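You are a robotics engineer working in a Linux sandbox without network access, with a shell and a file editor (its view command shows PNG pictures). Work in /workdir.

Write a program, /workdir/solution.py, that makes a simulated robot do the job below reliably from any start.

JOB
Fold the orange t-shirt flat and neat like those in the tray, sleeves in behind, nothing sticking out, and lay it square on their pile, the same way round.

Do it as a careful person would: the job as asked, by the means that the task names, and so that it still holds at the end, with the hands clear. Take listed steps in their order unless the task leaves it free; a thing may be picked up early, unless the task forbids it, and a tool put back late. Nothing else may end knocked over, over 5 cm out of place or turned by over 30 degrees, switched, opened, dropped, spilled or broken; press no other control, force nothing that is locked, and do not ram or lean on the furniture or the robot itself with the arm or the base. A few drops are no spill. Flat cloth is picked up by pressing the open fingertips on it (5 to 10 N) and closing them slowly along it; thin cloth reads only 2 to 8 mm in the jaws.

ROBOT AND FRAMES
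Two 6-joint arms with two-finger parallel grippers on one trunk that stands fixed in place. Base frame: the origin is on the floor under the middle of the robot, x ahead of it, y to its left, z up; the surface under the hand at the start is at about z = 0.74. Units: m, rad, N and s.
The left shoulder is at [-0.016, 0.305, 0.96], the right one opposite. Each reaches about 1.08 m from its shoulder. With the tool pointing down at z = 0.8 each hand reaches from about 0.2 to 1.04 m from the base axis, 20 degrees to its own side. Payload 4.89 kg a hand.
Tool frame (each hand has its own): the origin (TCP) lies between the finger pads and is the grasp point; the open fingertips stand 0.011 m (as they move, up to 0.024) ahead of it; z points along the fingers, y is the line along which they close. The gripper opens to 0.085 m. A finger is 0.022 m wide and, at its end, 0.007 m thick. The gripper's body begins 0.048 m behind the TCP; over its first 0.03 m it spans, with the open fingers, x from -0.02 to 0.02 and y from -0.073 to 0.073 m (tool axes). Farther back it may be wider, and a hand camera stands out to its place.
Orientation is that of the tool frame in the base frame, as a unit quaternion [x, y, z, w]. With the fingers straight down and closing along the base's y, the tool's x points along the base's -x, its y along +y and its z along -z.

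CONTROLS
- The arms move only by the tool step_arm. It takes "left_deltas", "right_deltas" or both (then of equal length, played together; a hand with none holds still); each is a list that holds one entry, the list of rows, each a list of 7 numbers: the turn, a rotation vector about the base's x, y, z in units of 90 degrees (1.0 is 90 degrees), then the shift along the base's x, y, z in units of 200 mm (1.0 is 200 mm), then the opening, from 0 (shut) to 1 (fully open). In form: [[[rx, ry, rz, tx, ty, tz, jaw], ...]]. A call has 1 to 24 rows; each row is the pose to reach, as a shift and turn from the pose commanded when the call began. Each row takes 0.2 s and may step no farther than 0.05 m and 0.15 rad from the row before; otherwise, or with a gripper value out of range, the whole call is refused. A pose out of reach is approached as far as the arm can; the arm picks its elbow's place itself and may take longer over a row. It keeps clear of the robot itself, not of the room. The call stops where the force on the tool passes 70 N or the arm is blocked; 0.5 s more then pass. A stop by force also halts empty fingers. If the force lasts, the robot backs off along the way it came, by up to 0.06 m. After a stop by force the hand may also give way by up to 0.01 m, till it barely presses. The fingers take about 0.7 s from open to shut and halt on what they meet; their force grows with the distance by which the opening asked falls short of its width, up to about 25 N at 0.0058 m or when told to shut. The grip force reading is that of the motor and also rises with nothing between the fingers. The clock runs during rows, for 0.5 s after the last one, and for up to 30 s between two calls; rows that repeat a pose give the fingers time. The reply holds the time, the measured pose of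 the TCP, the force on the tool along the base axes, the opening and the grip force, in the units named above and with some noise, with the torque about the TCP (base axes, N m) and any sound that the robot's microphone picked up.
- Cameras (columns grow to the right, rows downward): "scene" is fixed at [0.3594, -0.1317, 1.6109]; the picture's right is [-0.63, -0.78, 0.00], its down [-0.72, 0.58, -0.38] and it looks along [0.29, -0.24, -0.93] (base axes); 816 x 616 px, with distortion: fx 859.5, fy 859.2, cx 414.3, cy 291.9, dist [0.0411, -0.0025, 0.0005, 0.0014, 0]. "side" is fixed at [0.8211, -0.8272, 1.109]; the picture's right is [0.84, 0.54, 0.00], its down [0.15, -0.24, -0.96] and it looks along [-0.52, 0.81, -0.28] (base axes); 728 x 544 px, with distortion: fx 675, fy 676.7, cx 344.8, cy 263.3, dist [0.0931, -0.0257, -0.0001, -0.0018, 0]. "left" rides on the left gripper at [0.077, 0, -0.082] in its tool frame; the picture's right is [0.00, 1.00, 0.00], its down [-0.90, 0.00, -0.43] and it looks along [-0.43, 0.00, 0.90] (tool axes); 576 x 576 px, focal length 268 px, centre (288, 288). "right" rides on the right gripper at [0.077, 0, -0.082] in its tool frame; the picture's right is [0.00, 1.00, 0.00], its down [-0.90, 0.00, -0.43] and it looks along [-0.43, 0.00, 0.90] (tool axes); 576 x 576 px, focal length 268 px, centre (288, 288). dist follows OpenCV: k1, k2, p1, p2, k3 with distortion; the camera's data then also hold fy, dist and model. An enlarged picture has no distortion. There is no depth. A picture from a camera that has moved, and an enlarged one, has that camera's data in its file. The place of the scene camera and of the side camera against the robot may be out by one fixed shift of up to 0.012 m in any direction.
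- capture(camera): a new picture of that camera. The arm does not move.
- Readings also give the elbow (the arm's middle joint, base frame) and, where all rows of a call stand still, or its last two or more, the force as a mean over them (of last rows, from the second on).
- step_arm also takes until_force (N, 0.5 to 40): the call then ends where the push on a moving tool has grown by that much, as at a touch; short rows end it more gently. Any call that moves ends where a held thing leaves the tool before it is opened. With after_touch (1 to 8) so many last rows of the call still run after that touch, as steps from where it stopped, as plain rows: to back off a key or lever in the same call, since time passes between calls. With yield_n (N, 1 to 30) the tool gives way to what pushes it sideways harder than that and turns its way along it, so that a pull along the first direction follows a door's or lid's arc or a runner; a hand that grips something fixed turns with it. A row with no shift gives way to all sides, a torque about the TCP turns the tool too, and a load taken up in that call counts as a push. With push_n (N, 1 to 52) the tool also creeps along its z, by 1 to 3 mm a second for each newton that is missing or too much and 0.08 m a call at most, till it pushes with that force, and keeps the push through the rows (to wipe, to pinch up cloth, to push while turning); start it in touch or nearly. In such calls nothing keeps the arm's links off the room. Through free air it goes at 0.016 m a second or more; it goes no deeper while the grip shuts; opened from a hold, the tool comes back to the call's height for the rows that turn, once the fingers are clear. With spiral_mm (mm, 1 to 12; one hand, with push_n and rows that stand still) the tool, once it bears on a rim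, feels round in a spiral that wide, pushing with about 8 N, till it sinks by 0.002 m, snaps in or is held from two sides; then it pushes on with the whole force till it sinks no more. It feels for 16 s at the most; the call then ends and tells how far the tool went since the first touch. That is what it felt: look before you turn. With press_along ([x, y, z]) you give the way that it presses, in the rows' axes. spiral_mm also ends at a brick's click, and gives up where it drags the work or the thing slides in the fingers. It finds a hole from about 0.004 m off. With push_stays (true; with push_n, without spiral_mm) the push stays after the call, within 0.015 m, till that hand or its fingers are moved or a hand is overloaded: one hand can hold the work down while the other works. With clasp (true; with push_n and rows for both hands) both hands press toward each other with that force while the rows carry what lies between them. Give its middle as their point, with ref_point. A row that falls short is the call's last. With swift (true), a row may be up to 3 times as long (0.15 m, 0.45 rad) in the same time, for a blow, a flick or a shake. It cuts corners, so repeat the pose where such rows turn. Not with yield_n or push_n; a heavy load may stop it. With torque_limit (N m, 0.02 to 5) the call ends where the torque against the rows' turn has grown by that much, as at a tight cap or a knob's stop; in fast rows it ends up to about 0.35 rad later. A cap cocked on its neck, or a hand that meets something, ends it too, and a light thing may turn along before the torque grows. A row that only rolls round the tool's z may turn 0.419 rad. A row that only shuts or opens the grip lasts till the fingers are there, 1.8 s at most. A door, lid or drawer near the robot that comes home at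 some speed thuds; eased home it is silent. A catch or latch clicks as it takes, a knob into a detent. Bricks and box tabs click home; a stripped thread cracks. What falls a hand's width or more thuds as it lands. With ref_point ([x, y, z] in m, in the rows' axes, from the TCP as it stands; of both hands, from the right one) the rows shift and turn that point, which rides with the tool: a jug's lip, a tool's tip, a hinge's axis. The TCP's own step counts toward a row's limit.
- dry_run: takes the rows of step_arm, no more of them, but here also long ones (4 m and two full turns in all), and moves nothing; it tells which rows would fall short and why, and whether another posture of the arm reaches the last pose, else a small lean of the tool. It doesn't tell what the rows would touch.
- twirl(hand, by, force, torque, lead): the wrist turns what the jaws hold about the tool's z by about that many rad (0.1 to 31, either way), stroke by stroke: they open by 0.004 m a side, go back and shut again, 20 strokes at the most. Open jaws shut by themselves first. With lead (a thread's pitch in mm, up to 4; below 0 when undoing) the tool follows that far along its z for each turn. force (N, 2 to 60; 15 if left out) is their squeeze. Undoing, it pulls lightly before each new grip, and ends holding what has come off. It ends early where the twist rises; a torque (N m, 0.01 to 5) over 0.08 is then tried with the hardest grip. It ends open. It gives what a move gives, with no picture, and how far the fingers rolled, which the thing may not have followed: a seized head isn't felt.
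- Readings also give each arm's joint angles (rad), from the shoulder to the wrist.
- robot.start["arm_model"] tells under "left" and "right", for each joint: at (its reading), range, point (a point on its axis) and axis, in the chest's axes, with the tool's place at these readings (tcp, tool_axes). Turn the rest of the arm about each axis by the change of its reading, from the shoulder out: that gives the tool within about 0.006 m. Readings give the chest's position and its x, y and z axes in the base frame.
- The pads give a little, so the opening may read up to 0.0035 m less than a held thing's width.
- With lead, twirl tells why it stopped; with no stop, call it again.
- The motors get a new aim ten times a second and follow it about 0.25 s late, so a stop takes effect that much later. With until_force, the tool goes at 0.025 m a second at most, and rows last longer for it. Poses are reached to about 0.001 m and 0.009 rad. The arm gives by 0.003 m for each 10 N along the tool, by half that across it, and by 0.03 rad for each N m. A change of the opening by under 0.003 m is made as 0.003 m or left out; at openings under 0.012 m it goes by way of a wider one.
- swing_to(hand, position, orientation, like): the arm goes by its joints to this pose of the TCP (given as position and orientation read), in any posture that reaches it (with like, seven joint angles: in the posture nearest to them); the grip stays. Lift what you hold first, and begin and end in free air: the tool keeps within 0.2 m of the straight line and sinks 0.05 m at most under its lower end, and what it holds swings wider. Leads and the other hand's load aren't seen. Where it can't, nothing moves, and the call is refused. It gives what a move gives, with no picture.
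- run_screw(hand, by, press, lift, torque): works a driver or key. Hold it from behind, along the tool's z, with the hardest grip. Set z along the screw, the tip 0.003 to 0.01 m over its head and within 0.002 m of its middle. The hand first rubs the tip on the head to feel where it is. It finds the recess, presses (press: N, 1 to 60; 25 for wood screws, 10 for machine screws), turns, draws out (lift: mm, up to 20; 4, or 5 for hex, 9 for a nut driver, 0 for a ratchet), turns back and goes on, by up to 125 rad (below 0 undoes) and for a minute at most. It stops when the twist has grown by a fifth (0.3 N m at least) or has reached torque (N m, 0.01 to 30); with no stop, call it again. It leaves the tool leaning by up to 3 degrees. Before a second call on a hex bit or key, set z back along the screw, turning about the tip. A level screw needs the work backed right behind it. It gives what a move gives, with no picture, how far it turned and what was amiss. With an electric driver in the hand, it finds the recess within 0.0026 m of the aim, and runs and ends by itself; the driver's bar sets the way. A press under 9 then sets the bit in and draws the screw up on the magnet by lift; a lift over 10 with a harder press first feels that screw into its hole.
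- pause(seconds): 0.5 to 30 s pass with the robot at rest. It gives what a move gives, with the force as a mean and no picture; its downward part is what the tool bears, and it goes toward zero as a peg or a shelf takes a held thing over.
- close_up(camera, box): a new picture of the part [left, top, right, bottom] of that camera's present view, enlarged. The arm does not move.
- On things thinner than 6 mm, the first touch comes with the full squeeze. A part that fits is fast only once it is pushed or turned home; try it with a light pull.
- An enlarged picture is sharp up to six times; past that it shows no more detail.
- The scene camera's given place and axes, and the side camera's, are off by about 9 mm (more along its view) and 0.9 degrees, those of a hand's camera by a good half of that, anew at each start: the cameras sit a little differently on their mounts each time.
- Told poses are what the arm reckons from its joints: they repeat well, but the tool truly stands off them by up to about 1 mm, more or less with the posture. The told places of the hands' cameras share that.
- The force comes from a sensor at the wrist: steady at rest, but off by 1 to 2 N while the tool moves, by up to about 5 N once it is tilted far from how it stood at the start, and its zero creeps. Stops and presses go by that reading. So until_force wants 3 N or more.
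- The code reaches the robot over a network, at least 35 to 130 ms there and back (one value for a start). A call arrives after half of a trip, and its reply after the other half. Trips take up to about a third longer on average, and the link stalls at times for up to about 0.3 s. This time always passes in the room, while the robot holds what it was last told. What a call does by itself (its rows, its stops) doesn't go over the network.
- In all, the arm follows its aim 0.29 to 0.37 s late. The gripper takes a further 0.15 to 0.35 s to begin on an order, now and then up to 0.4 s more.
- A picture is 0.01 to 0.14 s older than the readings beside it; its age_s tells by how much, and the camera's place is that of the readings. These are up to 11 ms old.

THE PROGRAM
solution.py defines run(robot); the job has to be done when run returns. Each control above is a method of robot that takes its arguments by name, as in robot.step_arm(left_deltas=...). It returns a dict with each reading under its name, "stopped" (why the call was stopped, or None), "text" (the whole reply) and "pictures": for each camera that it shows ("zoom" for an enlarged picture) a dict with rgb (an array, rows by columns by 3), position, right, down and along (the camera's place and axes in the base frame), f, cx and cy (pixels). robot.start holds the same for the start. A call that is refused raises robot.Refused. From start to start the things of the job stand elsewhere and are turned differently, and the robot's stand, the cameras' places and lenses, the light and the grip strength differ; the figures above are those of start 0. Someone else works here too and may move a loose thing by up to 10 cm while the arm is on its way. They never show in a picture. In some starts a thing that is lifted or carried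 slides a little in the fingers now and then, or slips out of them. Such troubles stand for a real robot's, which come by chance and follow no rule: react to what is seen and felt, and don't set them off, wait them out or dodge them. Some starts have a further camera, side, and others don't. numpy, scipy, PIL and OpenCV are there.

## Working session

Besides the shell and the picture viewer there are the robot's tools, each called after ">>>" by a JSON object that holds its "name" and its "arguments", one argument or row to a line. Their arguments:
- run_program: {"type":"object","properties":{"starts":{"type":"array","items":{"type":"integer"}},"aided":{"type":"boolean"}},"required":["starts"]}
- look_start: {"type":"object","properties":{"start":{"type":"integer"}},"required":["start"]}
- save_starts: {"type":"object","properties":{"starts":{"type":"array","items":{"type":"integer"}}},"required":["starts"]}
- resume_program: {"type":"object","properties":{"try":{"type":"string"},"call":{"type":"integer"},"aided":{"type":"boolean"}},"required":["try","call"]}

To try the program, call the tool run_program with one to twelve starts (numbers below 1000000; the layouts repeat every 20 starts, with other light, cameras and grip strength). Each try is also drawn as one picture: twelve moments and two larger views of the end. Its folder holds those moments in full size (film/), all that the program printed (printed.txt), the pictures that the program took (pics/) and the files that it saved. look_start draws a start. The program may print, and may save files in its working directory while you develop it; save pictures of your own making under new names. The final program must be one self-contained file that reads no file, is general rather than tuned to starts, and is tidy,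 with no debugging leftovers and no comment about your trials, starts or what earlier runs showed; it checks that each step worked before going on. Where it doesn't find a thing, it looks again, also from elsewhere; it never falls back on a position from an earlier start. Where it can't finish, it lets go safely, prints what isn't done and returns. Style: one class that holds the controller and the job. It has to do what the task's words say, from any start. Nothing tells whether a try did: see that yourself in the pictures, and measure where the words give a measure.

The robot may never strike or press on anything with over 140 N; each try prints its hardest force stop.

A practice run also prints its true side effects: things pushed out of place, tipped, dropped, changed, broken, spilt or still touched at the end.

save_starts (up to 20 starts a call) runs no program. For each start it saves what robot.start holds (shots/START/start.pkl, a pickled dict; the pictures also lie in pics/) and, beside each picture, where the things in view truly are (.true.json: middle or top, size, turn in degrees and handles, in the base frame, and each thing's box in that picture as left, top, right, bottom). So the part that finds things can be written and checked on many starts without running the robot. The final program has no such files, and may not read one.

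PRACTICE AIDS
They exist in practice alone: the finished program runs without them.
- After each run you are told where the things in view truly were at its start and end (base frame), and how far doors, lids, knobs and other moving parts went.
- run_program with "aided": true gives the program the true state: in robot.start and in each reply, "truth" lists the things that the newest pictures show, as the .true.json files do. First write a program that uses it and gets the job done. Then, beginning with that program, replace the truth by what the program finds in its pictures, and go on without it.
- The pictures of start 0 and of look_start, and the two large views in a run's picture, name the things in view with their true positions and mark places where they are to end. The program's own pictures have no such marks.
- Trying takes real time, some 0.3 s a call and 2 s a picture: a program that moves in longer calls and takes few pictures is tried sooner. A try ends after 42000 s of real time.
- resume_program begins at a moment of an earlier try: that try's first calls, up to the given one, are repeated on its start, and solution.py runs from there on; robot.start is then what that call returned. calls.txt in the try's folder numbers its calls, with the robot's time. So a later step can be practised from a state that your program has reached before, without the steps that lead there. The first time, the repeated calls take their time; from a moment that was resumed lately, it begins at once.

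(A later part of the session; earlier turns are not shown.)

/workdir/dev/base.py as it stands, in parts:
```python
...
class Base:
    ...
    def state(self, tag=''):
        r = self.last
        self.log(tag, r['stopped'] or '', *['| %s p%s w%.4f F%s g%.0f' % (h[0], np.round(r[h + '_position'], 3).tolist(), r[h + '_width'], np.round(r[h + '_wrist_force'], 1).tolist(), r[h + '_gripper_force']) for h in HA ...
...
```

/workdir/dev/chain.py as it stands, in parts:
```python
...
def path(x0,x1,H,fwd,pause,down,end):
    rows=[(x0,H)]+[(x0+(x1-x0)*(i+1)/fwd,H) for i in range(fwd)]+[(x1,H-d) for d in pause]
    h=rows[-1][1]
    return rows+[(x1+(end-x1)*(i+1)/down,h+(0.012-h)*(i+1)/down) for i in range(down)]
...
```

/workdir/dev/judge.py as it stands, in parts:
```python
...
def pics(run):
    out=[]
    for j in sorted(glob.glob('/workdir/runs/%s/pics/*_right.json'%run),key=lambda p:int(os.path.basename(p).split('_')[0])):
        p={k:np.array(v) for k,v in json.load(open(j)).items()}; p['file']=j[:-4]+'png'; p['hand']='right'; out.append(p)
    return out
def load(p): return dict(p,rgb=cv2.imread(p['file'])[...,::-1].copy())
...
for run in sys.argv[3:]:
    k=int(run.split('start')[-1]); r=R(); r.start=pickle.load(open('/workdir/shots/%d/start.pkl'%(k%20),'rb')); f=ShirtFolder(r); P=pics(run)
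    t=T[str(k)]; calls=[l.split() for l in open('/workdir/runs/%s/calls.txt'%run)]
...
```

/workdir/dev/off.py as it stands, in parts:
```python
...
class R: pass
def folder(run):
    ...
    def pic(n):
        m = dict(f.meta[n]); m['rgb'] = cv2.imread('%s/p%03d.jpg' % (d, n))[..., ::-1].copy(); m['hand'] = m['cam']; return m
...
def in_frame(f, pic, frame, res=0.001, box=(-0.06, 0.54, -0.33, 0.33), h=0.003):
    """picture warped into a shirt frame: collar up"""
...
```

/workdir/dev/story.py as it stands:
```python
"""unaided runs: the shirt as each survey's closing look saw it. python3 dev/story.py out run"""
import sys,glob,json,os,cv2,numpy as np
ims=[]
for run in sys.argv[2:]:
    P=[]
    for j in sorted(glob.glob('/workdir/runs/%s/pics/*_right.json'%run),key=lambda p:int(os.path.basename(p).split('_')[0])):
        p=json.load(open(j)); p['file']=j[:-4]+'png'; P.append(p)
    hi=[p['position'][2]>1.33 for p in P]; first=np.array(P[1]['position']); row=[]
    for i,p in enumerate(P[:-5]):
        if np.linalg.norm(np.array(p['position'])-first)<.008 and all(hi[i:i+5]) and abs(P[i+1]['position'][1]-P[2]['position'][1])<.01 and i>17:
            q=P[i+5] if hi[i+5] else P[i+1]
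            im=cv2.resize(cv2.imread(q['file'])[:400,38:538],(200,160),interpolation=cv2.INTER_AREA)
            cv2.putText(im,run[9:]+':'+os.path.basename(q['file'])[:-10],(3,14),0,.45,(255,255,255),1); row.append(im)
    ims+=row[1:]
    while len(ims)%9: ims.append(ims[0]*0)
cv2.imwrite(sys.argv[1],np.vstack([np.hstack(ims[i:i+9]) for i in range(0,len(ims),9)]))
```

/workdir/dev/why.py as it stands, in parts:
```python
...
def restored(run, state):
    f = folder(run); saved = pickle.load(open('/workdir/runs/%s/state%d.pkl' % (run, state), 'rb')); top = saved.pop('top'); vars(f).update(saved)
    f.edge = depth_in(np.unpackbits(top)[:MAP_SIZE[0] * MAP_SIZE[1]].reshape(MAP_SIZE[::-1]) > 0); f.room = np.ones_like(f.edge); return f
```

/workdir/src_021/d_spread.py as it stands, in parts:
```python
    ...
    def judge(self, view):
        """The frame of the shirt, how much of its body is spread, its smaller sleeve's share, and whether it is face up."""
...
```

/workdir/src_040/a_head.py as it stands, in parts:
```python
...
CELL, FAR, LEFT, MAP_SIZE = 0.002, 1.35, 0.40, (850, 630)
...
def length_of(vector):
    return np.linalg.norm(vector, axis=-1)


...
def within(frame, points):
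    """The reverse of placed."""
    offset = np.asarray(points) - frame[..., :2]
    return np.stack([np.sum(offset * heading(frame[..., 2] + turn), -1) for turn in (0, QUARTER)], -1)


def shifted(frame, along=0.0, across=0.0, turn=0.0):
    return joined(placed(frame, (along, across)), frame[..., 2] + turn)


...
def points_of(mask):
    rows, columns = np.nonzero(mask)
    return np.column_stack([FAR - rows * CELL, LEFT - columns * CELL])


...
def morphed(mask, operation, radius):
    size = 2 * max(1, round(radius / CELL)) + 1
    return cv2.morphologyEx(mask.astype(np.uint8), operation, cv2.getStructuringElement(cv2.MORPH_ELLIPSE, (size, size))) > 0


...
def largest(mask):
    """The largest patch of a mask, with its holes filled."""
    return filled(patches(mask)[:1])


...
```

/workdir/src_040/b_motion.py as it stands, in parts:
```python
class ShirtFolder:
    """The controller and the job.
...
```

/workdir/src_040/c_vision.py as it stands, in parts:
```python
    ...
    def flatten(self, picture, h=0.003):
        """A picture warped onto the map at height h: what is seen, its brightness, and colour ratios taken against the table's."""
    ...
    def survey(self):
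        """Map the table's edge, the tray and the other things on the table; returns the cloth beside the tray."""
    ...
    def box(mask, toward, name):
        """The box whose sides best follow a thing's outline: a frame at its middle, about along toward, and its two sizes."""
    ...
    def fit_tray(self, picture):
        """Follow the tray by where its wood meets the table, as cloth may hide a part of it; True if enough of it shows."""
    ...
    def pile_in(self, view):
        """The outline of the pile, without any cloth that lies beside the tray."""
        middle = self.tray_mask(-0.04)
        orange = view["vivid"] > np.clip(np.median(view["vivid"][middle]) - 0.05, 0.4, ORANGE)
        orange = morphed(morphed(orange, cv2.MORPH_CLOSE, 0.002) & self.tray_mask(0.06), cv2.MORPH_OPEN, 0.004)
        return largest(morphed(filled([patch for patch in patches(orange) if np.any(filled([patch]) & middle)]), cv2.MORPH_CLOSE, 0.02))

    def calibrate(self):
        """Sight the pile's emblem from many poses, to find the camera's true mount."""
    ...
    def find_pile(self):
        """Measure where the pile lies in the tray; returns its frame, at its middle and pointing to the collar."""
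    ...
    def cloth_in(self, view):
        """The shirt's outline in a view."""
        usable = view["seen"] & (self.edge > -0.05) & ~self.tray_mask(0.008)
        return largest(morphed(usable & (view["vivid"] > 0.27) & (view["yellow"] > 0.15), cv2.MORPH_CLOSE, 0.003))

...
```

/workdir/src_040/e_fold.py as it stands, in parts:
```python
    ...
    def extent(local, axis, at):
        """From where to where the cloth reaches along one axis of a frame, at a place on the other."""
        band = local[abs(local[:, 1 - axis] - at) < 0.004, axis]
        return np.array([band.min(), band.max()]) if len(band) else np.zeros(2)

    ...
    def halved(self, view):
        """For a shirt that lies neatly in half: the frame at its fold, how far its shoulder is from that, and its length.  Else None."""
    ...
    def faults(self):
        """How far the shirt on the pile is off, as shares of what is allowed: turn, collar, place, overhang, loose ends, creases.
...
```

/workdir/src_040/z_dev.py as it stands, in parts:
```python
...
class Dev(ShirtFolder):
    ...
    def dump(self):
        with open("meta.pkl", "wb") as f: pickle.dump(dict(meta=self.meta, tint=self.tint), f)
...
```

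View /workdir/view/j041.png

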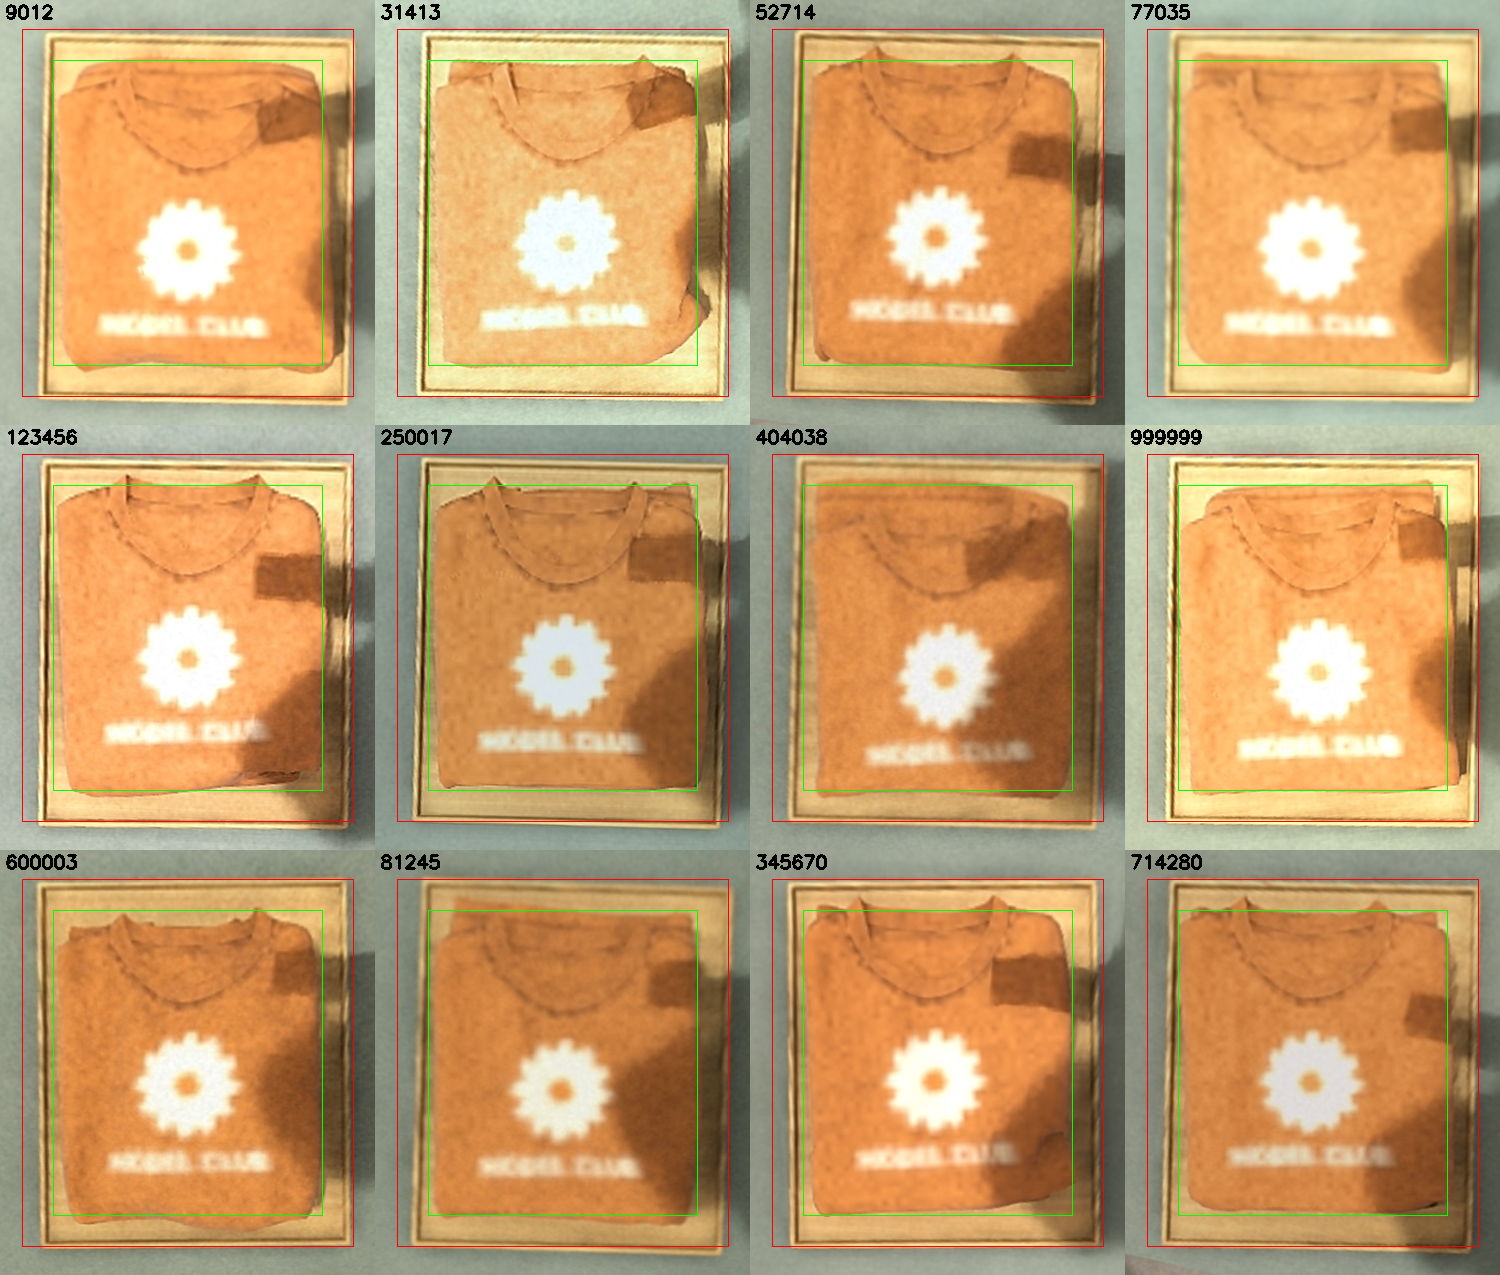

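```bash
cd /workdir && python3 dev/story.py view/s041.png 041_start123456 041_start404038 041_start9012 041_start77035 && cat > dev/rejects.py <<'E'
"""every review picture of unaided runs: python3 dev/rejects.py out runs.."""
import sys; out,runs=sys.argv[1],sys.argv[2:]; sys.argv=['x','x','/workdir/dev/truth040.txt']
exec(open('/workdir/dev/judge.py').read().split('ims=[]')[0]); ims=[]
for run in runs:
    k=int(run.split('start')[-1]); r=R(); r.start=pickle.load(open('/workdir/shots/%d/start.pkl'%(k%20),'rb')); f=ShirtFolder(r); P=pics(run)
    it=iter(P[1:]); f.photo=lambda *a,**kw: load(next(it)); f.pile_top=.046
    f.survey(); f.calibrate(); f.find_pile(); home=f.tray.copy(); P=list(it)
    at=[1.24<p['position'][2]<1.28 and length_of(p['position'][:2]-home[:2])<.12 for p in P]
    for i in range(1,len(P)-1):
        if at[i] and at[i-1] and not at[i+1]:
            last=load(P[i]); f.tray=home.copy(); f.fit_tray(last); f.find_tray=lambda:last; fl=f.faults(); n=os.path.basename(P[i]['file'])[:-10]
            print(k,n,'tray off',np.round(1000*(f.tray-home)[:2]).astype(int),np.round(fl,2).tolist())
            if any(a and b for a,b in zip(at[i+1:],at[i+2:])):
                im,to=in_frame(f,last,shifted(f.tray,*f.pile),0.0008,(-.17,.17,-.15,.15),0.06); cv2.putText(im,'%d:%s'%(k,n),(5,18),0,.6,(0,0,0),2); ims.append(im)
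while len(ims)%4: ims.append(ims[0]*0)
cv2.imwrite(out,np.vstack([np.hstack(ims[i:i+4]) for i in range(0,len(ims),4)]))
E
cd dev && python3 rejects.py ../view/r041.png $(cd ../runs; ls -d 041*)
```

```text
123456 295 tray off [1 0] [0.1, 0.63, 0.03, 0.31, 0.04, 0.4, 0.0]
123456 342 tray off [1 9] [0.12, 0.1, 0.28, 0.29, 0.45, 0.94, 0.03]
123456 478 tray off [ 1 10] [0.07, 0.58, 0.02, 0.27, 0.05, 0.44, 0.0]
123456 524 tray off [ 1 18] [0.08, 0.24, 0.26, 0.19, 0.56, 0.81, 0.95]
123456 705 tray off [ 1 18] [0.07, 0.57, 0.02, 0.28, 0.05, 0.43, 0.03]
123456 751 tray off [ 1 27] [0.1, 0.29, 0.2, 0.15, 0.53, 1.11, 0.03]
123456 993 tray off [ 1 26] [0.08, 0.6, 0.01, 0.29, 0.04, 0.37, 0.03]
123456 1038 tray off [ 0 34] [0.2, 0.04, 0.28, 0.07, 0.53, 0.5, 0.67]
250017 445 tray off [ 0 -1] [0.1, 0.54, 0.02, 0.25, 0.05, 0.41, 0.0]
250017 491 tray off [-1  6] [0.1, 0.15, 0.02, 0.05, 0.39, 0.43, 0.0]
31413 269 tray off [0 0] [0.1, 0.68, 0.02, 0.32, 0.07, 0.48, 0.0]
31413 317 tray off [1 4] [0.38, 0.32, 0.05, 0.09, 0.4, 0.25, 0.03]
345670 220 tray off [1 0] [0.06, 0.53, 0.04, 0.25, 0.05, 0.46, 0.0]
345670 268 tray off [0 1] [0.43, 0.08, 0.47, 0.0, 0.71, 1.06, 0.0]
345670 502 tray off [-1  1] [0.13, 0.61, 0.03, 0.25, 0.05, 0.46, 0.0]
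345670 548 tray off [-2  8] [0.32, 0.29, 0.18, 0.14, 0.52, 0.44, 0.51]
404038 312 tray off [0 1] [0.09, 0.62, 0.01, 0.28, 0.03, 0.43, 0.0]
404038 359 tray off [0 7] [0.31, 0.46, 0.12, 0.12, 0.44, 0.88, 0.1]
404038 471 tray off [0 7] [0.07, 0.59, 0.01, 0.28, 0.03, 0.45, 0.03]
404038 517 tray off [ 1 12] [0.92, 0.92, 0.78, 0.11, 0.44, 0.77, 0.9]
404038 769 tray off [ 1 13] [0.08, 0.56, 0.01, 0.24, 0.02, 0.42, 0.0]
404038 814 tray off [ 2 18] [0.44, 0.08, 0.4, 0.19, 0.42, 0.24, 0.0]
52714 221 tray off [0 0] [0.11, 0.57, 0.04, 0.27, 0.06, 0.43, 0.03]
52714 267 tray off [0 6] [0.03, 0.1, 0.08, 0.09, 0.46, 0.63, 0.03]
600003 360 tray off [0 0] [0.12, 0.59, 0.01, 0.29, 0.06, 0.44, 0.0]
600003 406 tray off [0 5] [0.03, 0.05, 0.0, 0.01, 0.55, 0.61, 0.0]
714280 269 tray off [0 0] [0.11, 0.58, 0.02, 0.28, 0.05, 0.44, 0.03]
714280 317 tray off [-1  6] [0.23, 0.25, 0.24, 0.17, 0.47, 0.64, 0.0]
77035 295 tray off [0 0] [0.11, 0.56, 0.03, 0.26, 0.03, 0.38, 0.0]
77035 577 tray off [-1  8] [0.07, 0.58, 0.03, 0.25, 0.02, 0.38, 0.0]
77035 623 tray off [ 2 15] [0.08, 0.31, 0.36, 0.15, 0.34, 0.23, 0.0]
81245 243 tray off [0 0] [0.12, 0.59, 0.03, 0.26, 0.04, 0.43, 0.03]
81245 290 tray off [-1  6] [0.22, 0.35, 0.08, 0.12, 0.41, 0.38, 0.0]
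9012 385 tray off [0 0] [0.09, 0.58, 0.03, 0.25, 0.03, 0.43, 0.0]
9012 432 tray off [3 1] [0.19, 0.13, 0.33, 0.07, 0.61, 1.06, 0.0]
9012 590 tray off [3 1] [0.11, 0.57, 0.02, 0.25, 0.04, 0.44, 0.0]
9012 636 tray off [5 2] [0.03, 0.11, 0.32, 0.06, 0.45, 0.41, 0.0]
999999 246 tray off [0 0] [0.09, 0.65, 0.02, 0.34, 0.08, 0.45, 0.0]
999999 294 tray off [-1  4] [0.27, 0.13, 0.18, 0.03, 0.41, 0.27, 0.0]
```

View /workdir/view/r041.png

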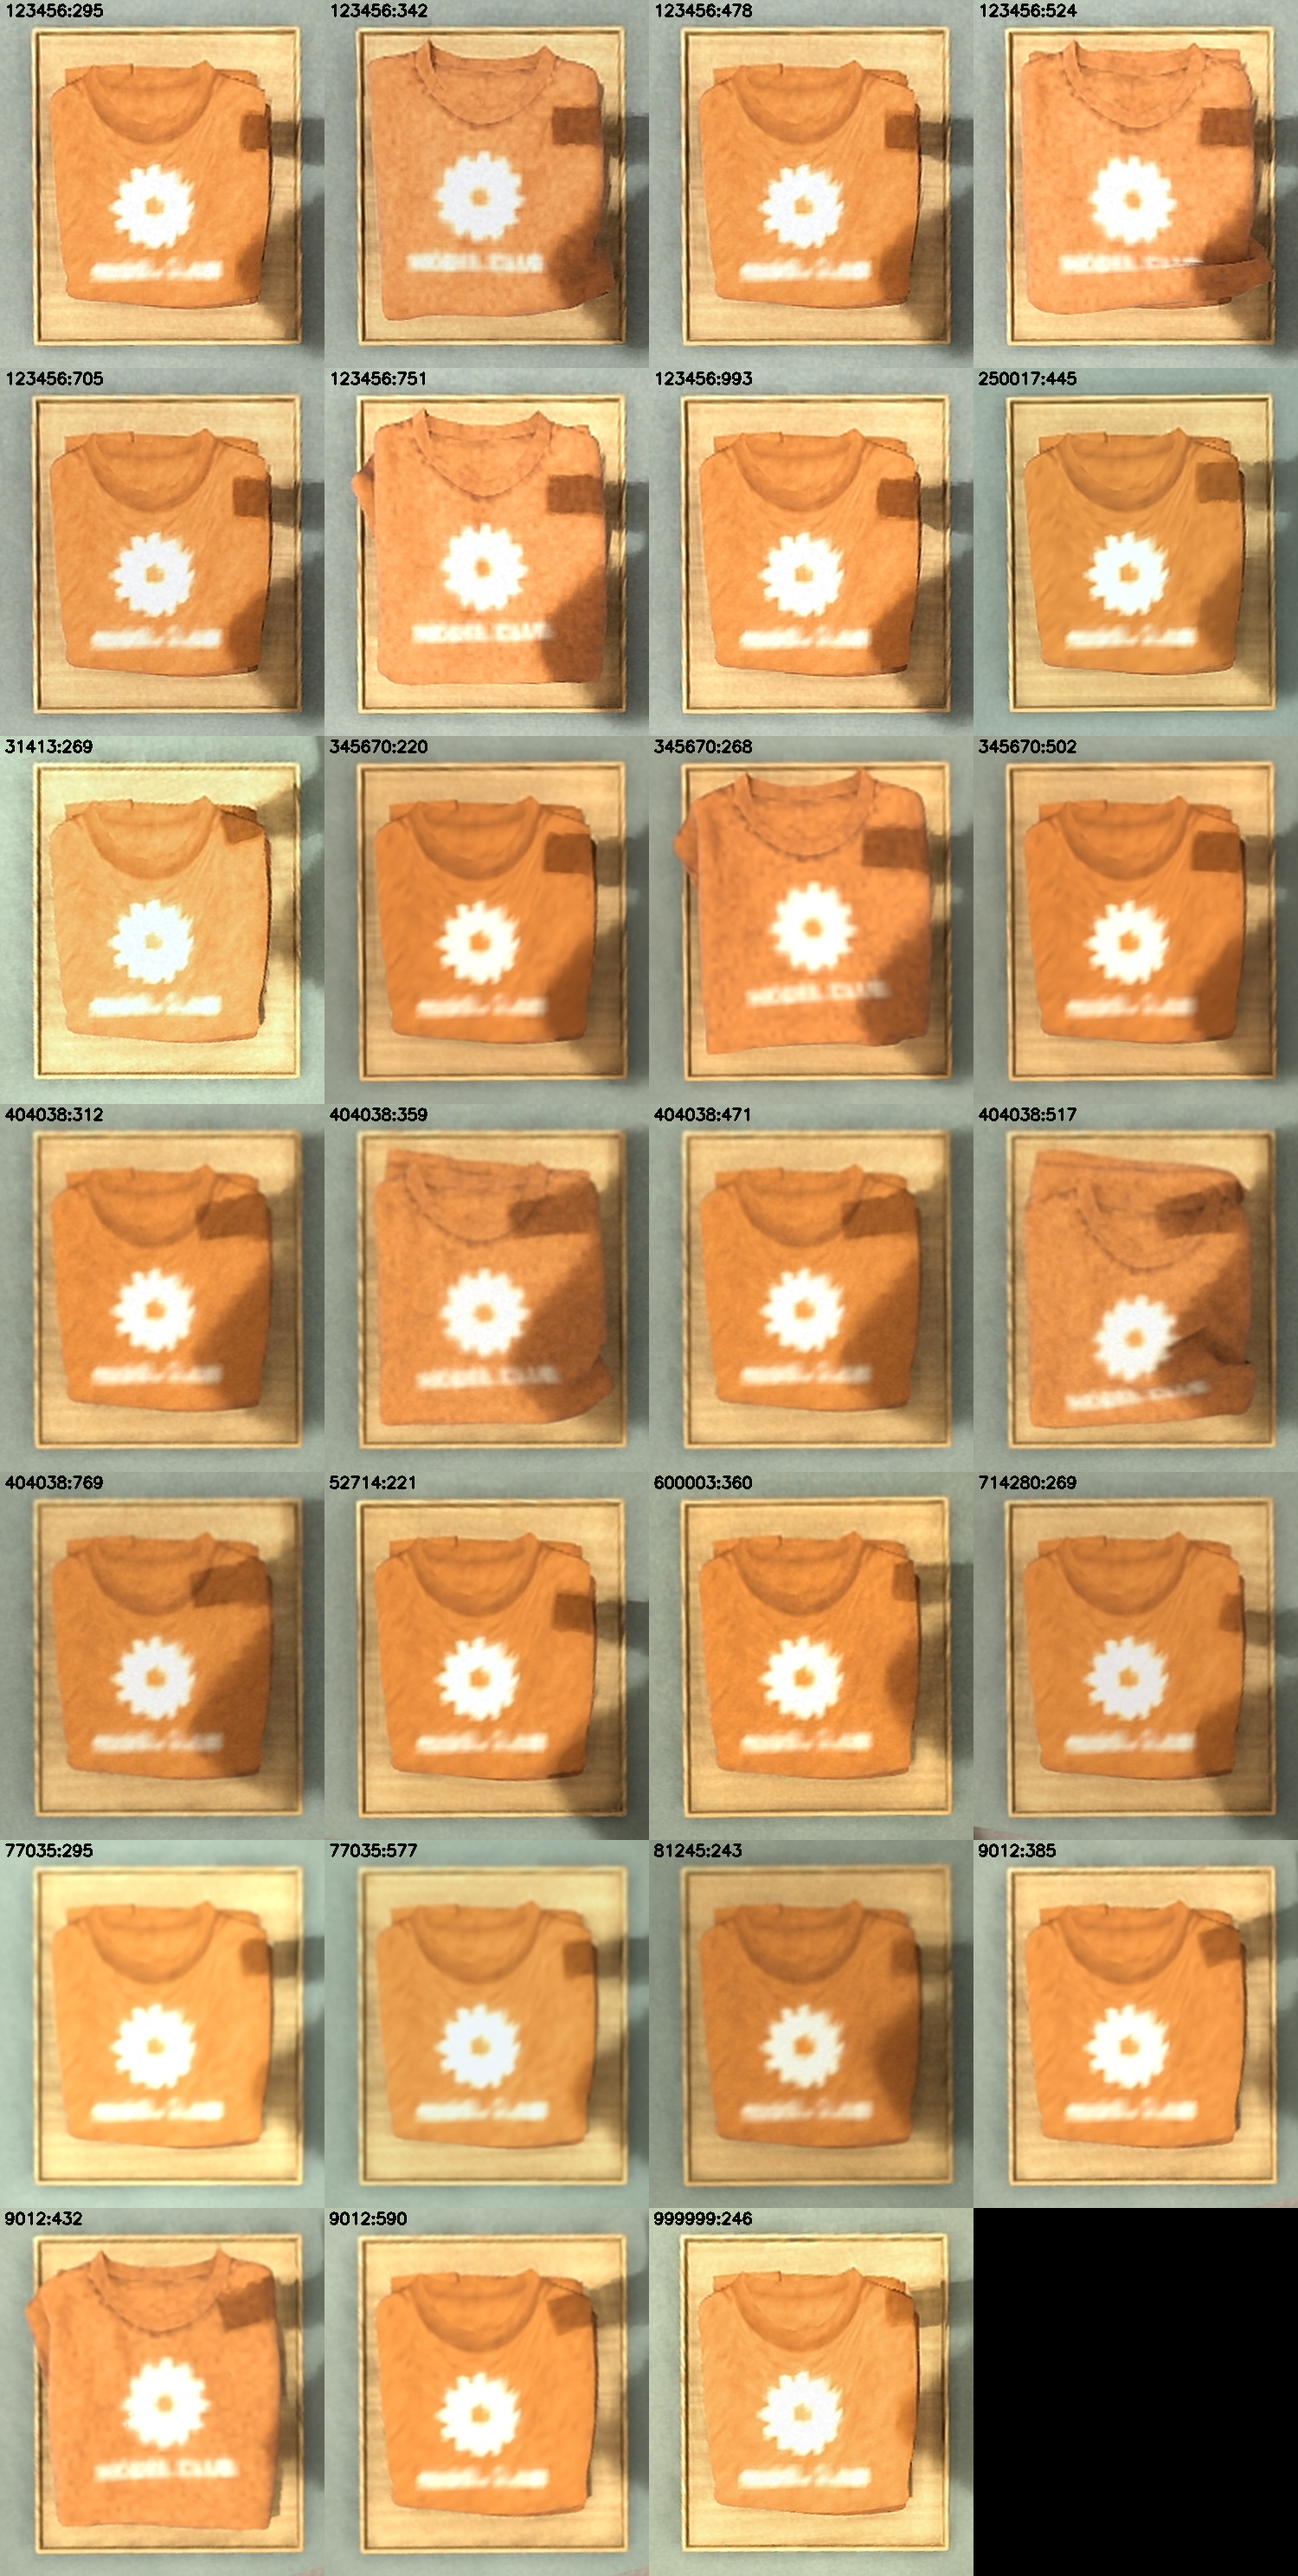

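View /workdir/view/s041.png

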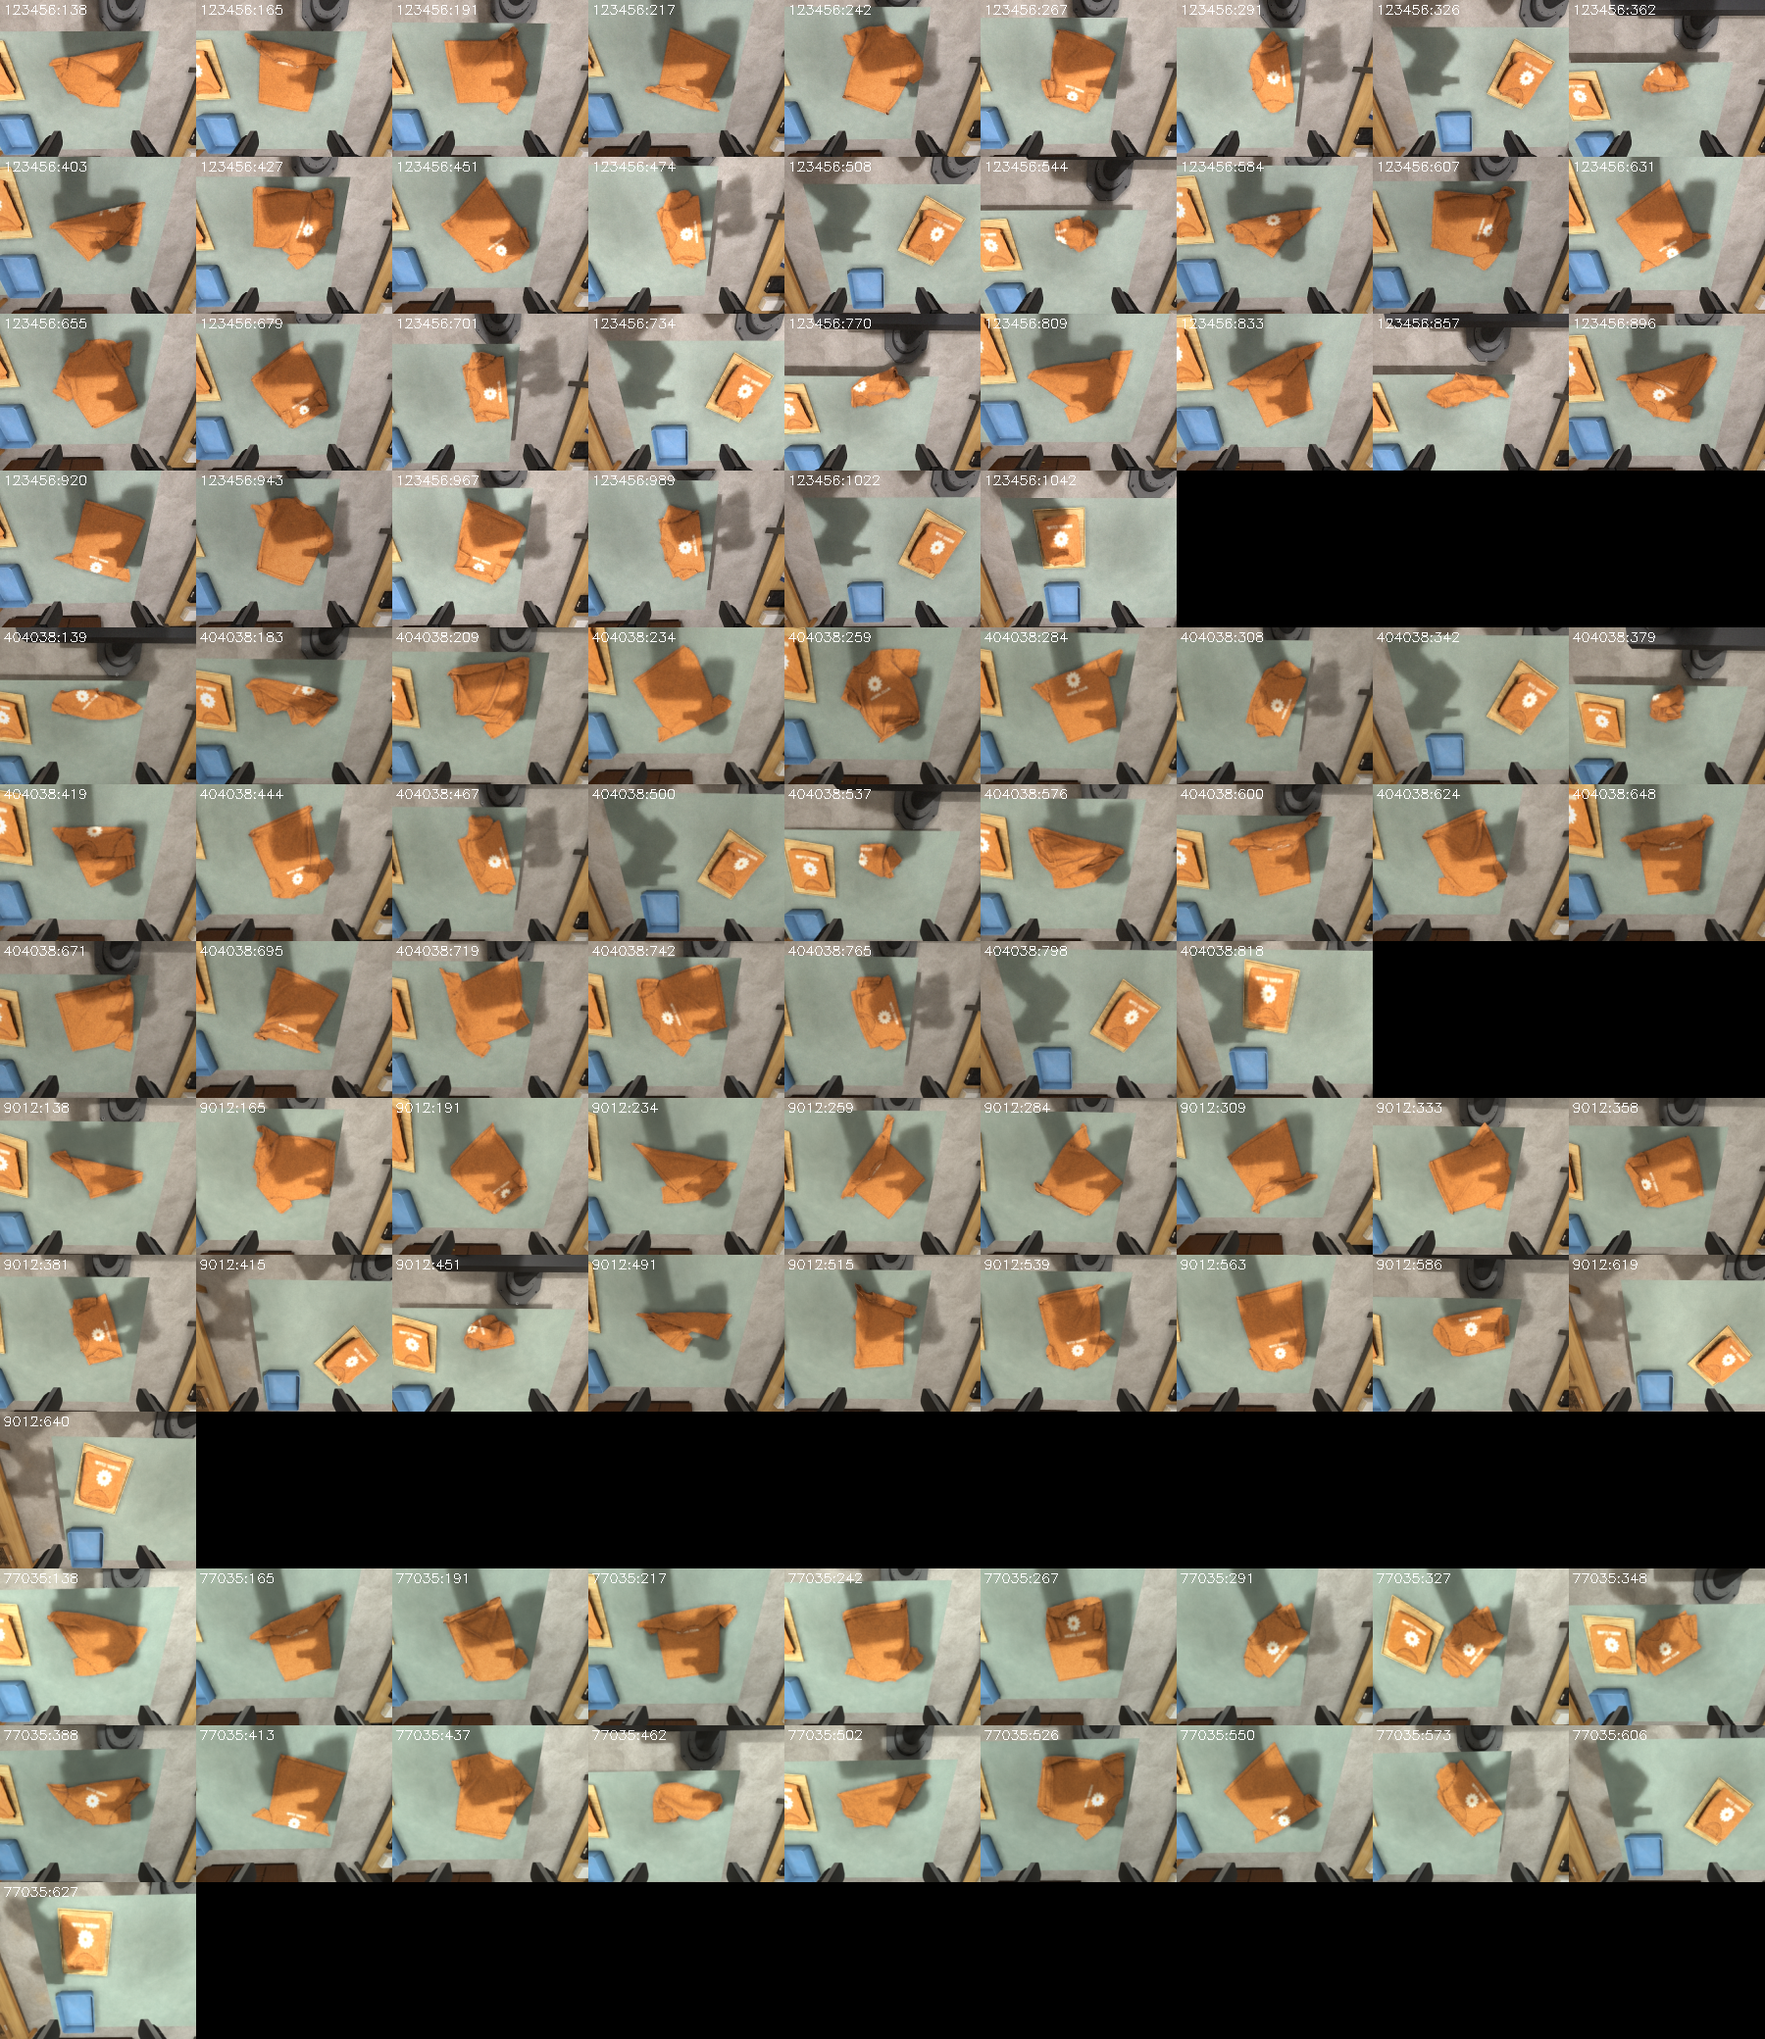

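```bash
cd /workdir; cat > dev/t22.py <<'E'
"""collect every review picture (unaided 040+ and aided 037-039) with the halved look before it -> /tmp/reviews.pkl"""
import sys; sys.argv=['x','x','/workdir/dev/truth040.txt']
exec(open('/workdir/dev/judge.py').read().split('ims=[]')[0]); out=[]
import re
from why import restored
for d in sorted(glob.glob('/workdir/runs/04*')):
    run=os.path.basename(d); k=int(run.split('start')[-1]); r=R(); r.start=pickle.load(open('/workdir/shots/%d/start.pkl'%(k%20),'rb')); f=ShirtFolder(r); P=pics(run)
    it=iter(P[1:]); f.photo=lambda *a,**kw: load(next(it)); f.pile_top=.046
    f.survey(); f.calibrate(); f.find_pile(); home=f.tray.copy(); P=list(it)
    at=[1.24<p['position'][2]<1.28 and length_of(p['position'][:2]-home[:2])<.12 for p in P]
    for i in range(1,len(P)-1):
        if at[i] and at[i-1] and not at[i+1]:
            last=load(P[i]); f.tray=home.copy(); f.fit_tray(last); f.find_tray=lambda:last; fl=f.faults()
            if len(fl)>1 and fl[4]<.12: continue
            hover=max(j for j in range(i) if P[j]['position'][2]<1.08)
            out.append(dict(name='%d:%s'%(k,os.path.basename(P[i]['file'])[:-10]),pic=last,look=load(P[hover-1]),state={a:getattr(f,a) for a in ('tint','mount','table','tray','tray_size','pile','pile_size','pile_top')}))
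for d in sorted(glob.glob('/workdir/runs/03[789]*')):
    run=os.path.basename(d); st=sorted(int(re.search(r'state(\d+)',g).group(1)) for g in glob.glob(d+'/state*.pkl')); f=restored(run,st[-1]); f.at['right']['jaw']=1; M=list(f.meta.values())
    for i,m in enumerate(M):
        if m.get('tag')=='final' and M[i-1].get('tag')!='final':
            j=next((j for j in range(i,len(M)) if M[j].get('tag')!='final'),None)
            if j is None or not 1.24<M[j]['position'][2]<1.28: continue
            f.tray=M[j]['tray']; last=f.pic(M[j]['n']); f.fit_tray(last); hover=max(q for q in range(i) if M[q].get('tag')=='hover')
            out.append(dict(name='%s:%d'%(run[9:],M[j]['n']),pic=last,look=f.pic(M[hover-1]['n']),state={a:getattr(f,a) for a in ('tint','mount','table','tray','tray_size','pile','pile_size','pile_top')}))
pickle.dump(out,open('/workdir/dev/reviews.pkl','wb')); print(len(out))
E
cd dev && time python3 t22.py && cat > t23.py <<'E'
from why import *
D=pickle.load(open('/workdir/dev/reviews.pkl','rb')); f=folder('039_start460'); f.at['right']['jaw']=1; f.edge=np.ones(MAP_SIZE[::-1]); rows=[]
for d in D:
    vars(f).update(d['state']); f.find_tray=lambda:d['pic']; fl=f.faults()
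    v=f.flatten(d['pic'],f.pile_top+.018); pile=shifted(f.tray,*f.pile); cloth=f.pile_in(v); packet,size=f.box(cloth,pile[2],'s'); L=within(packet,points_of(cloth))
    u=np.arange(-.1,.101,.004); E=np.array([f.extent(L,1,a) for a in u])*(-1,1); bump=(E.max(0)-np.median(E,axis=0))
    w=f.flatten(d['look'],.006); f.tray=f.tray+(5,0,0); w['cloth']=f.cloth_in(w); c=largest(morphed(w['cloth'],cv2.MORPH_OPEN,.004)); w['points']=points_of(c); s=f.halved(w); sl=[0,0]
    if s is not None:
        H=within(s[0],w['points']); sl=[-H[:,1].min(),H[:,1].max()]
    rows.append((d['name'],np.round(1000*bump).astype(int).tolist(),np.round(1000*np.array(sl)).astype(int).tolist(),np.round(fl[-2:],2).tolist(),round(float(fl.max()),2)))
for r in sorted(rows,key=lambda r:-max(r[1])): print('%-12s bump R,L %-9s sleeves R,L %-11s loose,crease %-13s max %s'%r)
E
python3 t23.py
```

```text
70
123456:751   bump R,L [2, 18]   sleeves R,L [0, 0]      loose,crease [1.11, 0.03]  max 1.11
345670:268   bump R,L [3, 17]   sleeves R,L [268, 182]  loose,crease [1.06, 0.0]   max 1.06
9012:432     bump R,L [3, 17]   sleeves R,L [213, 182]  loose,crease [1.06, 0.0]   max 1.06
451:139      bump R,L [13, 1]   sleeves R,L [229, 213]  loose,crease [0.88, 0.95]  max 0.95
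505:359      bump R,L [12, 3]   sleeves R,L [220, 228]  loose,crease [inf]         max inf
123456:524   bump R,L [12, 2]   sleeves R,L [218, 240]  loose,crease [0.81, 0.95]  max 0.95
503:368      bump R,L [9, 1]    sleeves R,L [219, 221]  loose,crease [0.55, 0.0]   max 0.55
427:95       bump R,L [3, 7]    sleeves R,L [228, 225]  loose,crease [0.52, 0.0]   max 0.52
456:87       bump R,L [7, 5]    sleeves R,L [0, 0]      loose,crease [0.47, 0.0]   max 0.61
458:94       bump R,L [3, 7]    sleeves R,L [241, 217]  loose,crease [0.63, 0.13]  max 0.63
462:176      bump R,L [3, 7]    sleeves R,L [228, 246]  loose,crease [0.48, 0.26]  max 0.74
468:112      bump R,L [7, 3]    sleeves R,L [261, 214]  loose,crease [0.49, 0.95]  max 0.95
473:91       bump R,L [2, 7]    sleeves R,L [238, 214]  loose,crease [0.57, 0.95]  max 0.95
509:293      bump R,L [2, 6]    sleeves R,L [216, 225]  loose,crease [0.44, 0.0]   max 0.6
404038:359   bump R,L [6, 2]    sleeves R,L [222, 237]  loose,crease [0.88, 0.1]   max 0.88
435:113      bump R,L [6, 1]    sleeves R,L [224, 207]  loose,crease [0.36, 0.1]   max 0.55
439:129      bump R,L [3, 6]    sleeves R,L [239, 225]  loose,crease [0.42, 0.03]  max 0.42
475:84       bump R,L [3, 6]    sleeves R,L [230, 227]  loose,crease [0.37, 0.0]   max 0.45
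504:266      bump R,L [5, 2]    sleeves R,L [243, 205]  loose,crease [0.57, 0.42]  max 0.57
123456:342   bump R,L [5, 2]    sleeves R,L [0, 0]      loose,crease [0.94, 0.03]  max 0.94
999999:294   bump R,L [5, 3]    sleeves R,L [237, 211]  loose,crease [0.27, 0.0]   max 0.41
444:73       bump R,L [2, 5]    sleeves R,L [210, 224]  loose,crease [0.39, 0.03]  max 0.48
447:130      bump R,L [3, 5]    sleeves R,L [229, 218]  loose,crease [0.3, 0.03]   max 0.54
508:340      bump R,L [4, 3]    sleeves R,L [248, 213]  loose,crease [0.26, 0.0]   max 0.5
510:318      bump R,L [2, 4]    sleeves R,L [228, 246]  loose,crease [0.5, 0.0]    max 0.5
123456:1038  bump R,L [4, 1]    sleeves R,L [0, 0]      loose,crease [0.5, 0.67]   max 0.67
404038:814   bump R,L [2, 4]    sleeves R,L [227, 213]  loose,crease [0.24, 0.0]   max 0.44
81245:290    bump R,L [3, 4]    sleeves R,L [229, 223]  loose,crease [0.38, 0.0]   max 0.41
430:95       bump R,L [4, 1]    sleeves R,L [229, 241]  loose,crease [0.69, 0.0]   max 0.69
437:121      bump R,L [4, 2]    sleeves R,L [250, 221]  loose,crease [0.3, 0.0]    max 0.43
447:238      bump R,L [4, 4]    sleeves R,L [231, 244]  loose,crease [0.43, 0.0]   max 0.51
449:87       bump R,L [2, 4]    sleeves R,L [219, 221]  loose,crease [0.35, 0.0]   max 0.89
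477:105      bump R,L [3, 4]    sleeves R,L [227, 228]  loose,crease [0.38, 0.0]   max 0.56
500:294      bump R,L [3, 3]    sleeves R,L [224, 236]  loose,crease [0.52, 0.0]   max 0.52
506:368      bump R,L [3, 3]    sleeves R,L [230, 265]  loose,crease [0.67, 0.03]  max 0.67
250017:491   bump R,L [2, 3]    sleeves R,L [215, 225]  loose,crease [0.43, 0.0]   max 0.43
31413:317    bump R,L [2, 3]    sleeves R,L [223, 214]  loose,crease [0.25, 0.03]  max 0.4
345670:548   bump R,L [3, 3]    sleeves R,L [228, 227]  loose,crease [0.44, 0.51]  max 0.52
714280:317   bump R,L [1, 3]    sleeves R,L [225, 227]  loose,crease [0.64, 0.0]   max 0.64
9012:636     bump R,L [3, 2]    sleeves R,L [231, 224]  loose,crease [0.41, 0.0]   max 0.45
431:95       bump R,L [3, 1]    sleeves R,L [223, 214]  loose,crease [0.81, 0.03]  max 0.89
444:137      bump R,L [3, 3]    sleeves R,L [228, 232]  loose,crease [0.35, 0.1]   max 0.41
451:96       bump R,L [3, 3]    sleeves R,L [245, 207]  loose,crease [0.4, 0.0]    max 0.53
458:144      bump R,L [3, 2]    sleeves R,L [223, 206]  loose,crease [0.56, 0.03]  max 0.56
463:91       bump R,L [2, 3]    sleeves R,L [229, 259]  loose,crease [0.32, 0.0]   max 0.48
501:269      bump R,L [2, 2]    sleeves R,L [216, 266]  loose,crease [0.4, 0.0]    max 0.52
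502:382      bump R,L [2, 2]    sleeves R,L [228, 223]  loose,crease [0.48, 0.03]  max 0.48
505:824      bump R,L [2, 2]    sleeves R,L [223, 230]  loose,crease [0.5, 0.0]    max 0.55
507:391      bump R,L [1, 2]    sleeves R,L [222, 222]  loose,crease [0.38, 0.0]   max 0.43
511:342      bump R,L [2, 1]    sleeves R,L [200, 264]  loose,crease [0.51, 0.0]   max 0.51
404038:517   bump R,L [1, 2]    sleeves R,L [251, 230]  loose,crease [0.77, 0.9]   max 0.92
52714:267    bump R,L [2, 2]    sleeves R,L [230, 220]  loose,crease [0.63, 0.03]  max 0.63
77035:623    bump R,L [2, 2]    sleeves R,L [228, 207]  loose,crease [0.23, 0.0]   max 0.36
420:139      bump R,L [2, 2]    sleeves R,L [270, 220]  loose,crease [0.47, 0.03]  max 0.53
422:118      bump R,L [2, 2]    sleeves R,L [0, 0]      loose,crease [0.66, 0.0]   max 0.66
424:95       bump R,L [2, 1]    sleeves R,L [231, 237]  loose,crease [0.27, 0.0]   max 0.32
428:95       bump R,L [2, 2]    sleeves R,L [213, 240]  loose,crease [0.38, 0.0]   max 0.48
432:113      bump R,L [2, 2]    sleeves R,L [226, 211]  loose,crease [0.62, 0.0]   max 0.62
441:122      bump R,L [2, 2]    sleeves R,L [221, 235]  loose,crease [0.8, 0.0]    max 0.8
443:175      bump R,L [2, 1]    sleeves R,L [224, 220]  loose,crease [0.3, 0.0]    max 0.5
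445:94       bump R,L [2, 2]    sleeves R,L [234, 222]  loose,crease [0.44, 0.0]   max 0.56
446:136      bump R,L [2, 1]    sleeves R,L [228, 237]  loose,crease [0.36, 0.0]   max 0.48
453:117      bump R,L [2, 2]    sleeves R,L [0, 0]      loose,crease [0.44, 0.0]   max 0.51
454:80       bump R,L [2, 2]    sleeves R,L [219, 242]  loose,crease [0.35, 0.1]   max 0.39
460:93       bump R,L [1, 2]    sleeves R,L [229, 229]  loose,crease [0.41, 0.0]   max 0.41
465:98       bump R,L [2, 2]    sleeves R,L [214, 198]  loose,crease [0.25, 0.0]   max 0.54
470:84       bump R,L [2, 2]    sleeves R,L [225, 228]  loose,crease [0.57, 0.0]   max 0.57
474:84       bump R,L [2, 1]    sleeves R,L [201, 203]  loose,crease [0.23, 0.03]  max 0.4
479:218      bump R,L [2, 1]    sleeves R,L [197, 232]  loose,crease [0.34, 0.0]   max 0.36
600003:406   bump R,L [1, 1]    sleeves R,L [0, 0]      loose,crease [0.61, 0.0]   max 0.61
real	0m39.810s
user	0m35.155s
sys	0m3.546s
```

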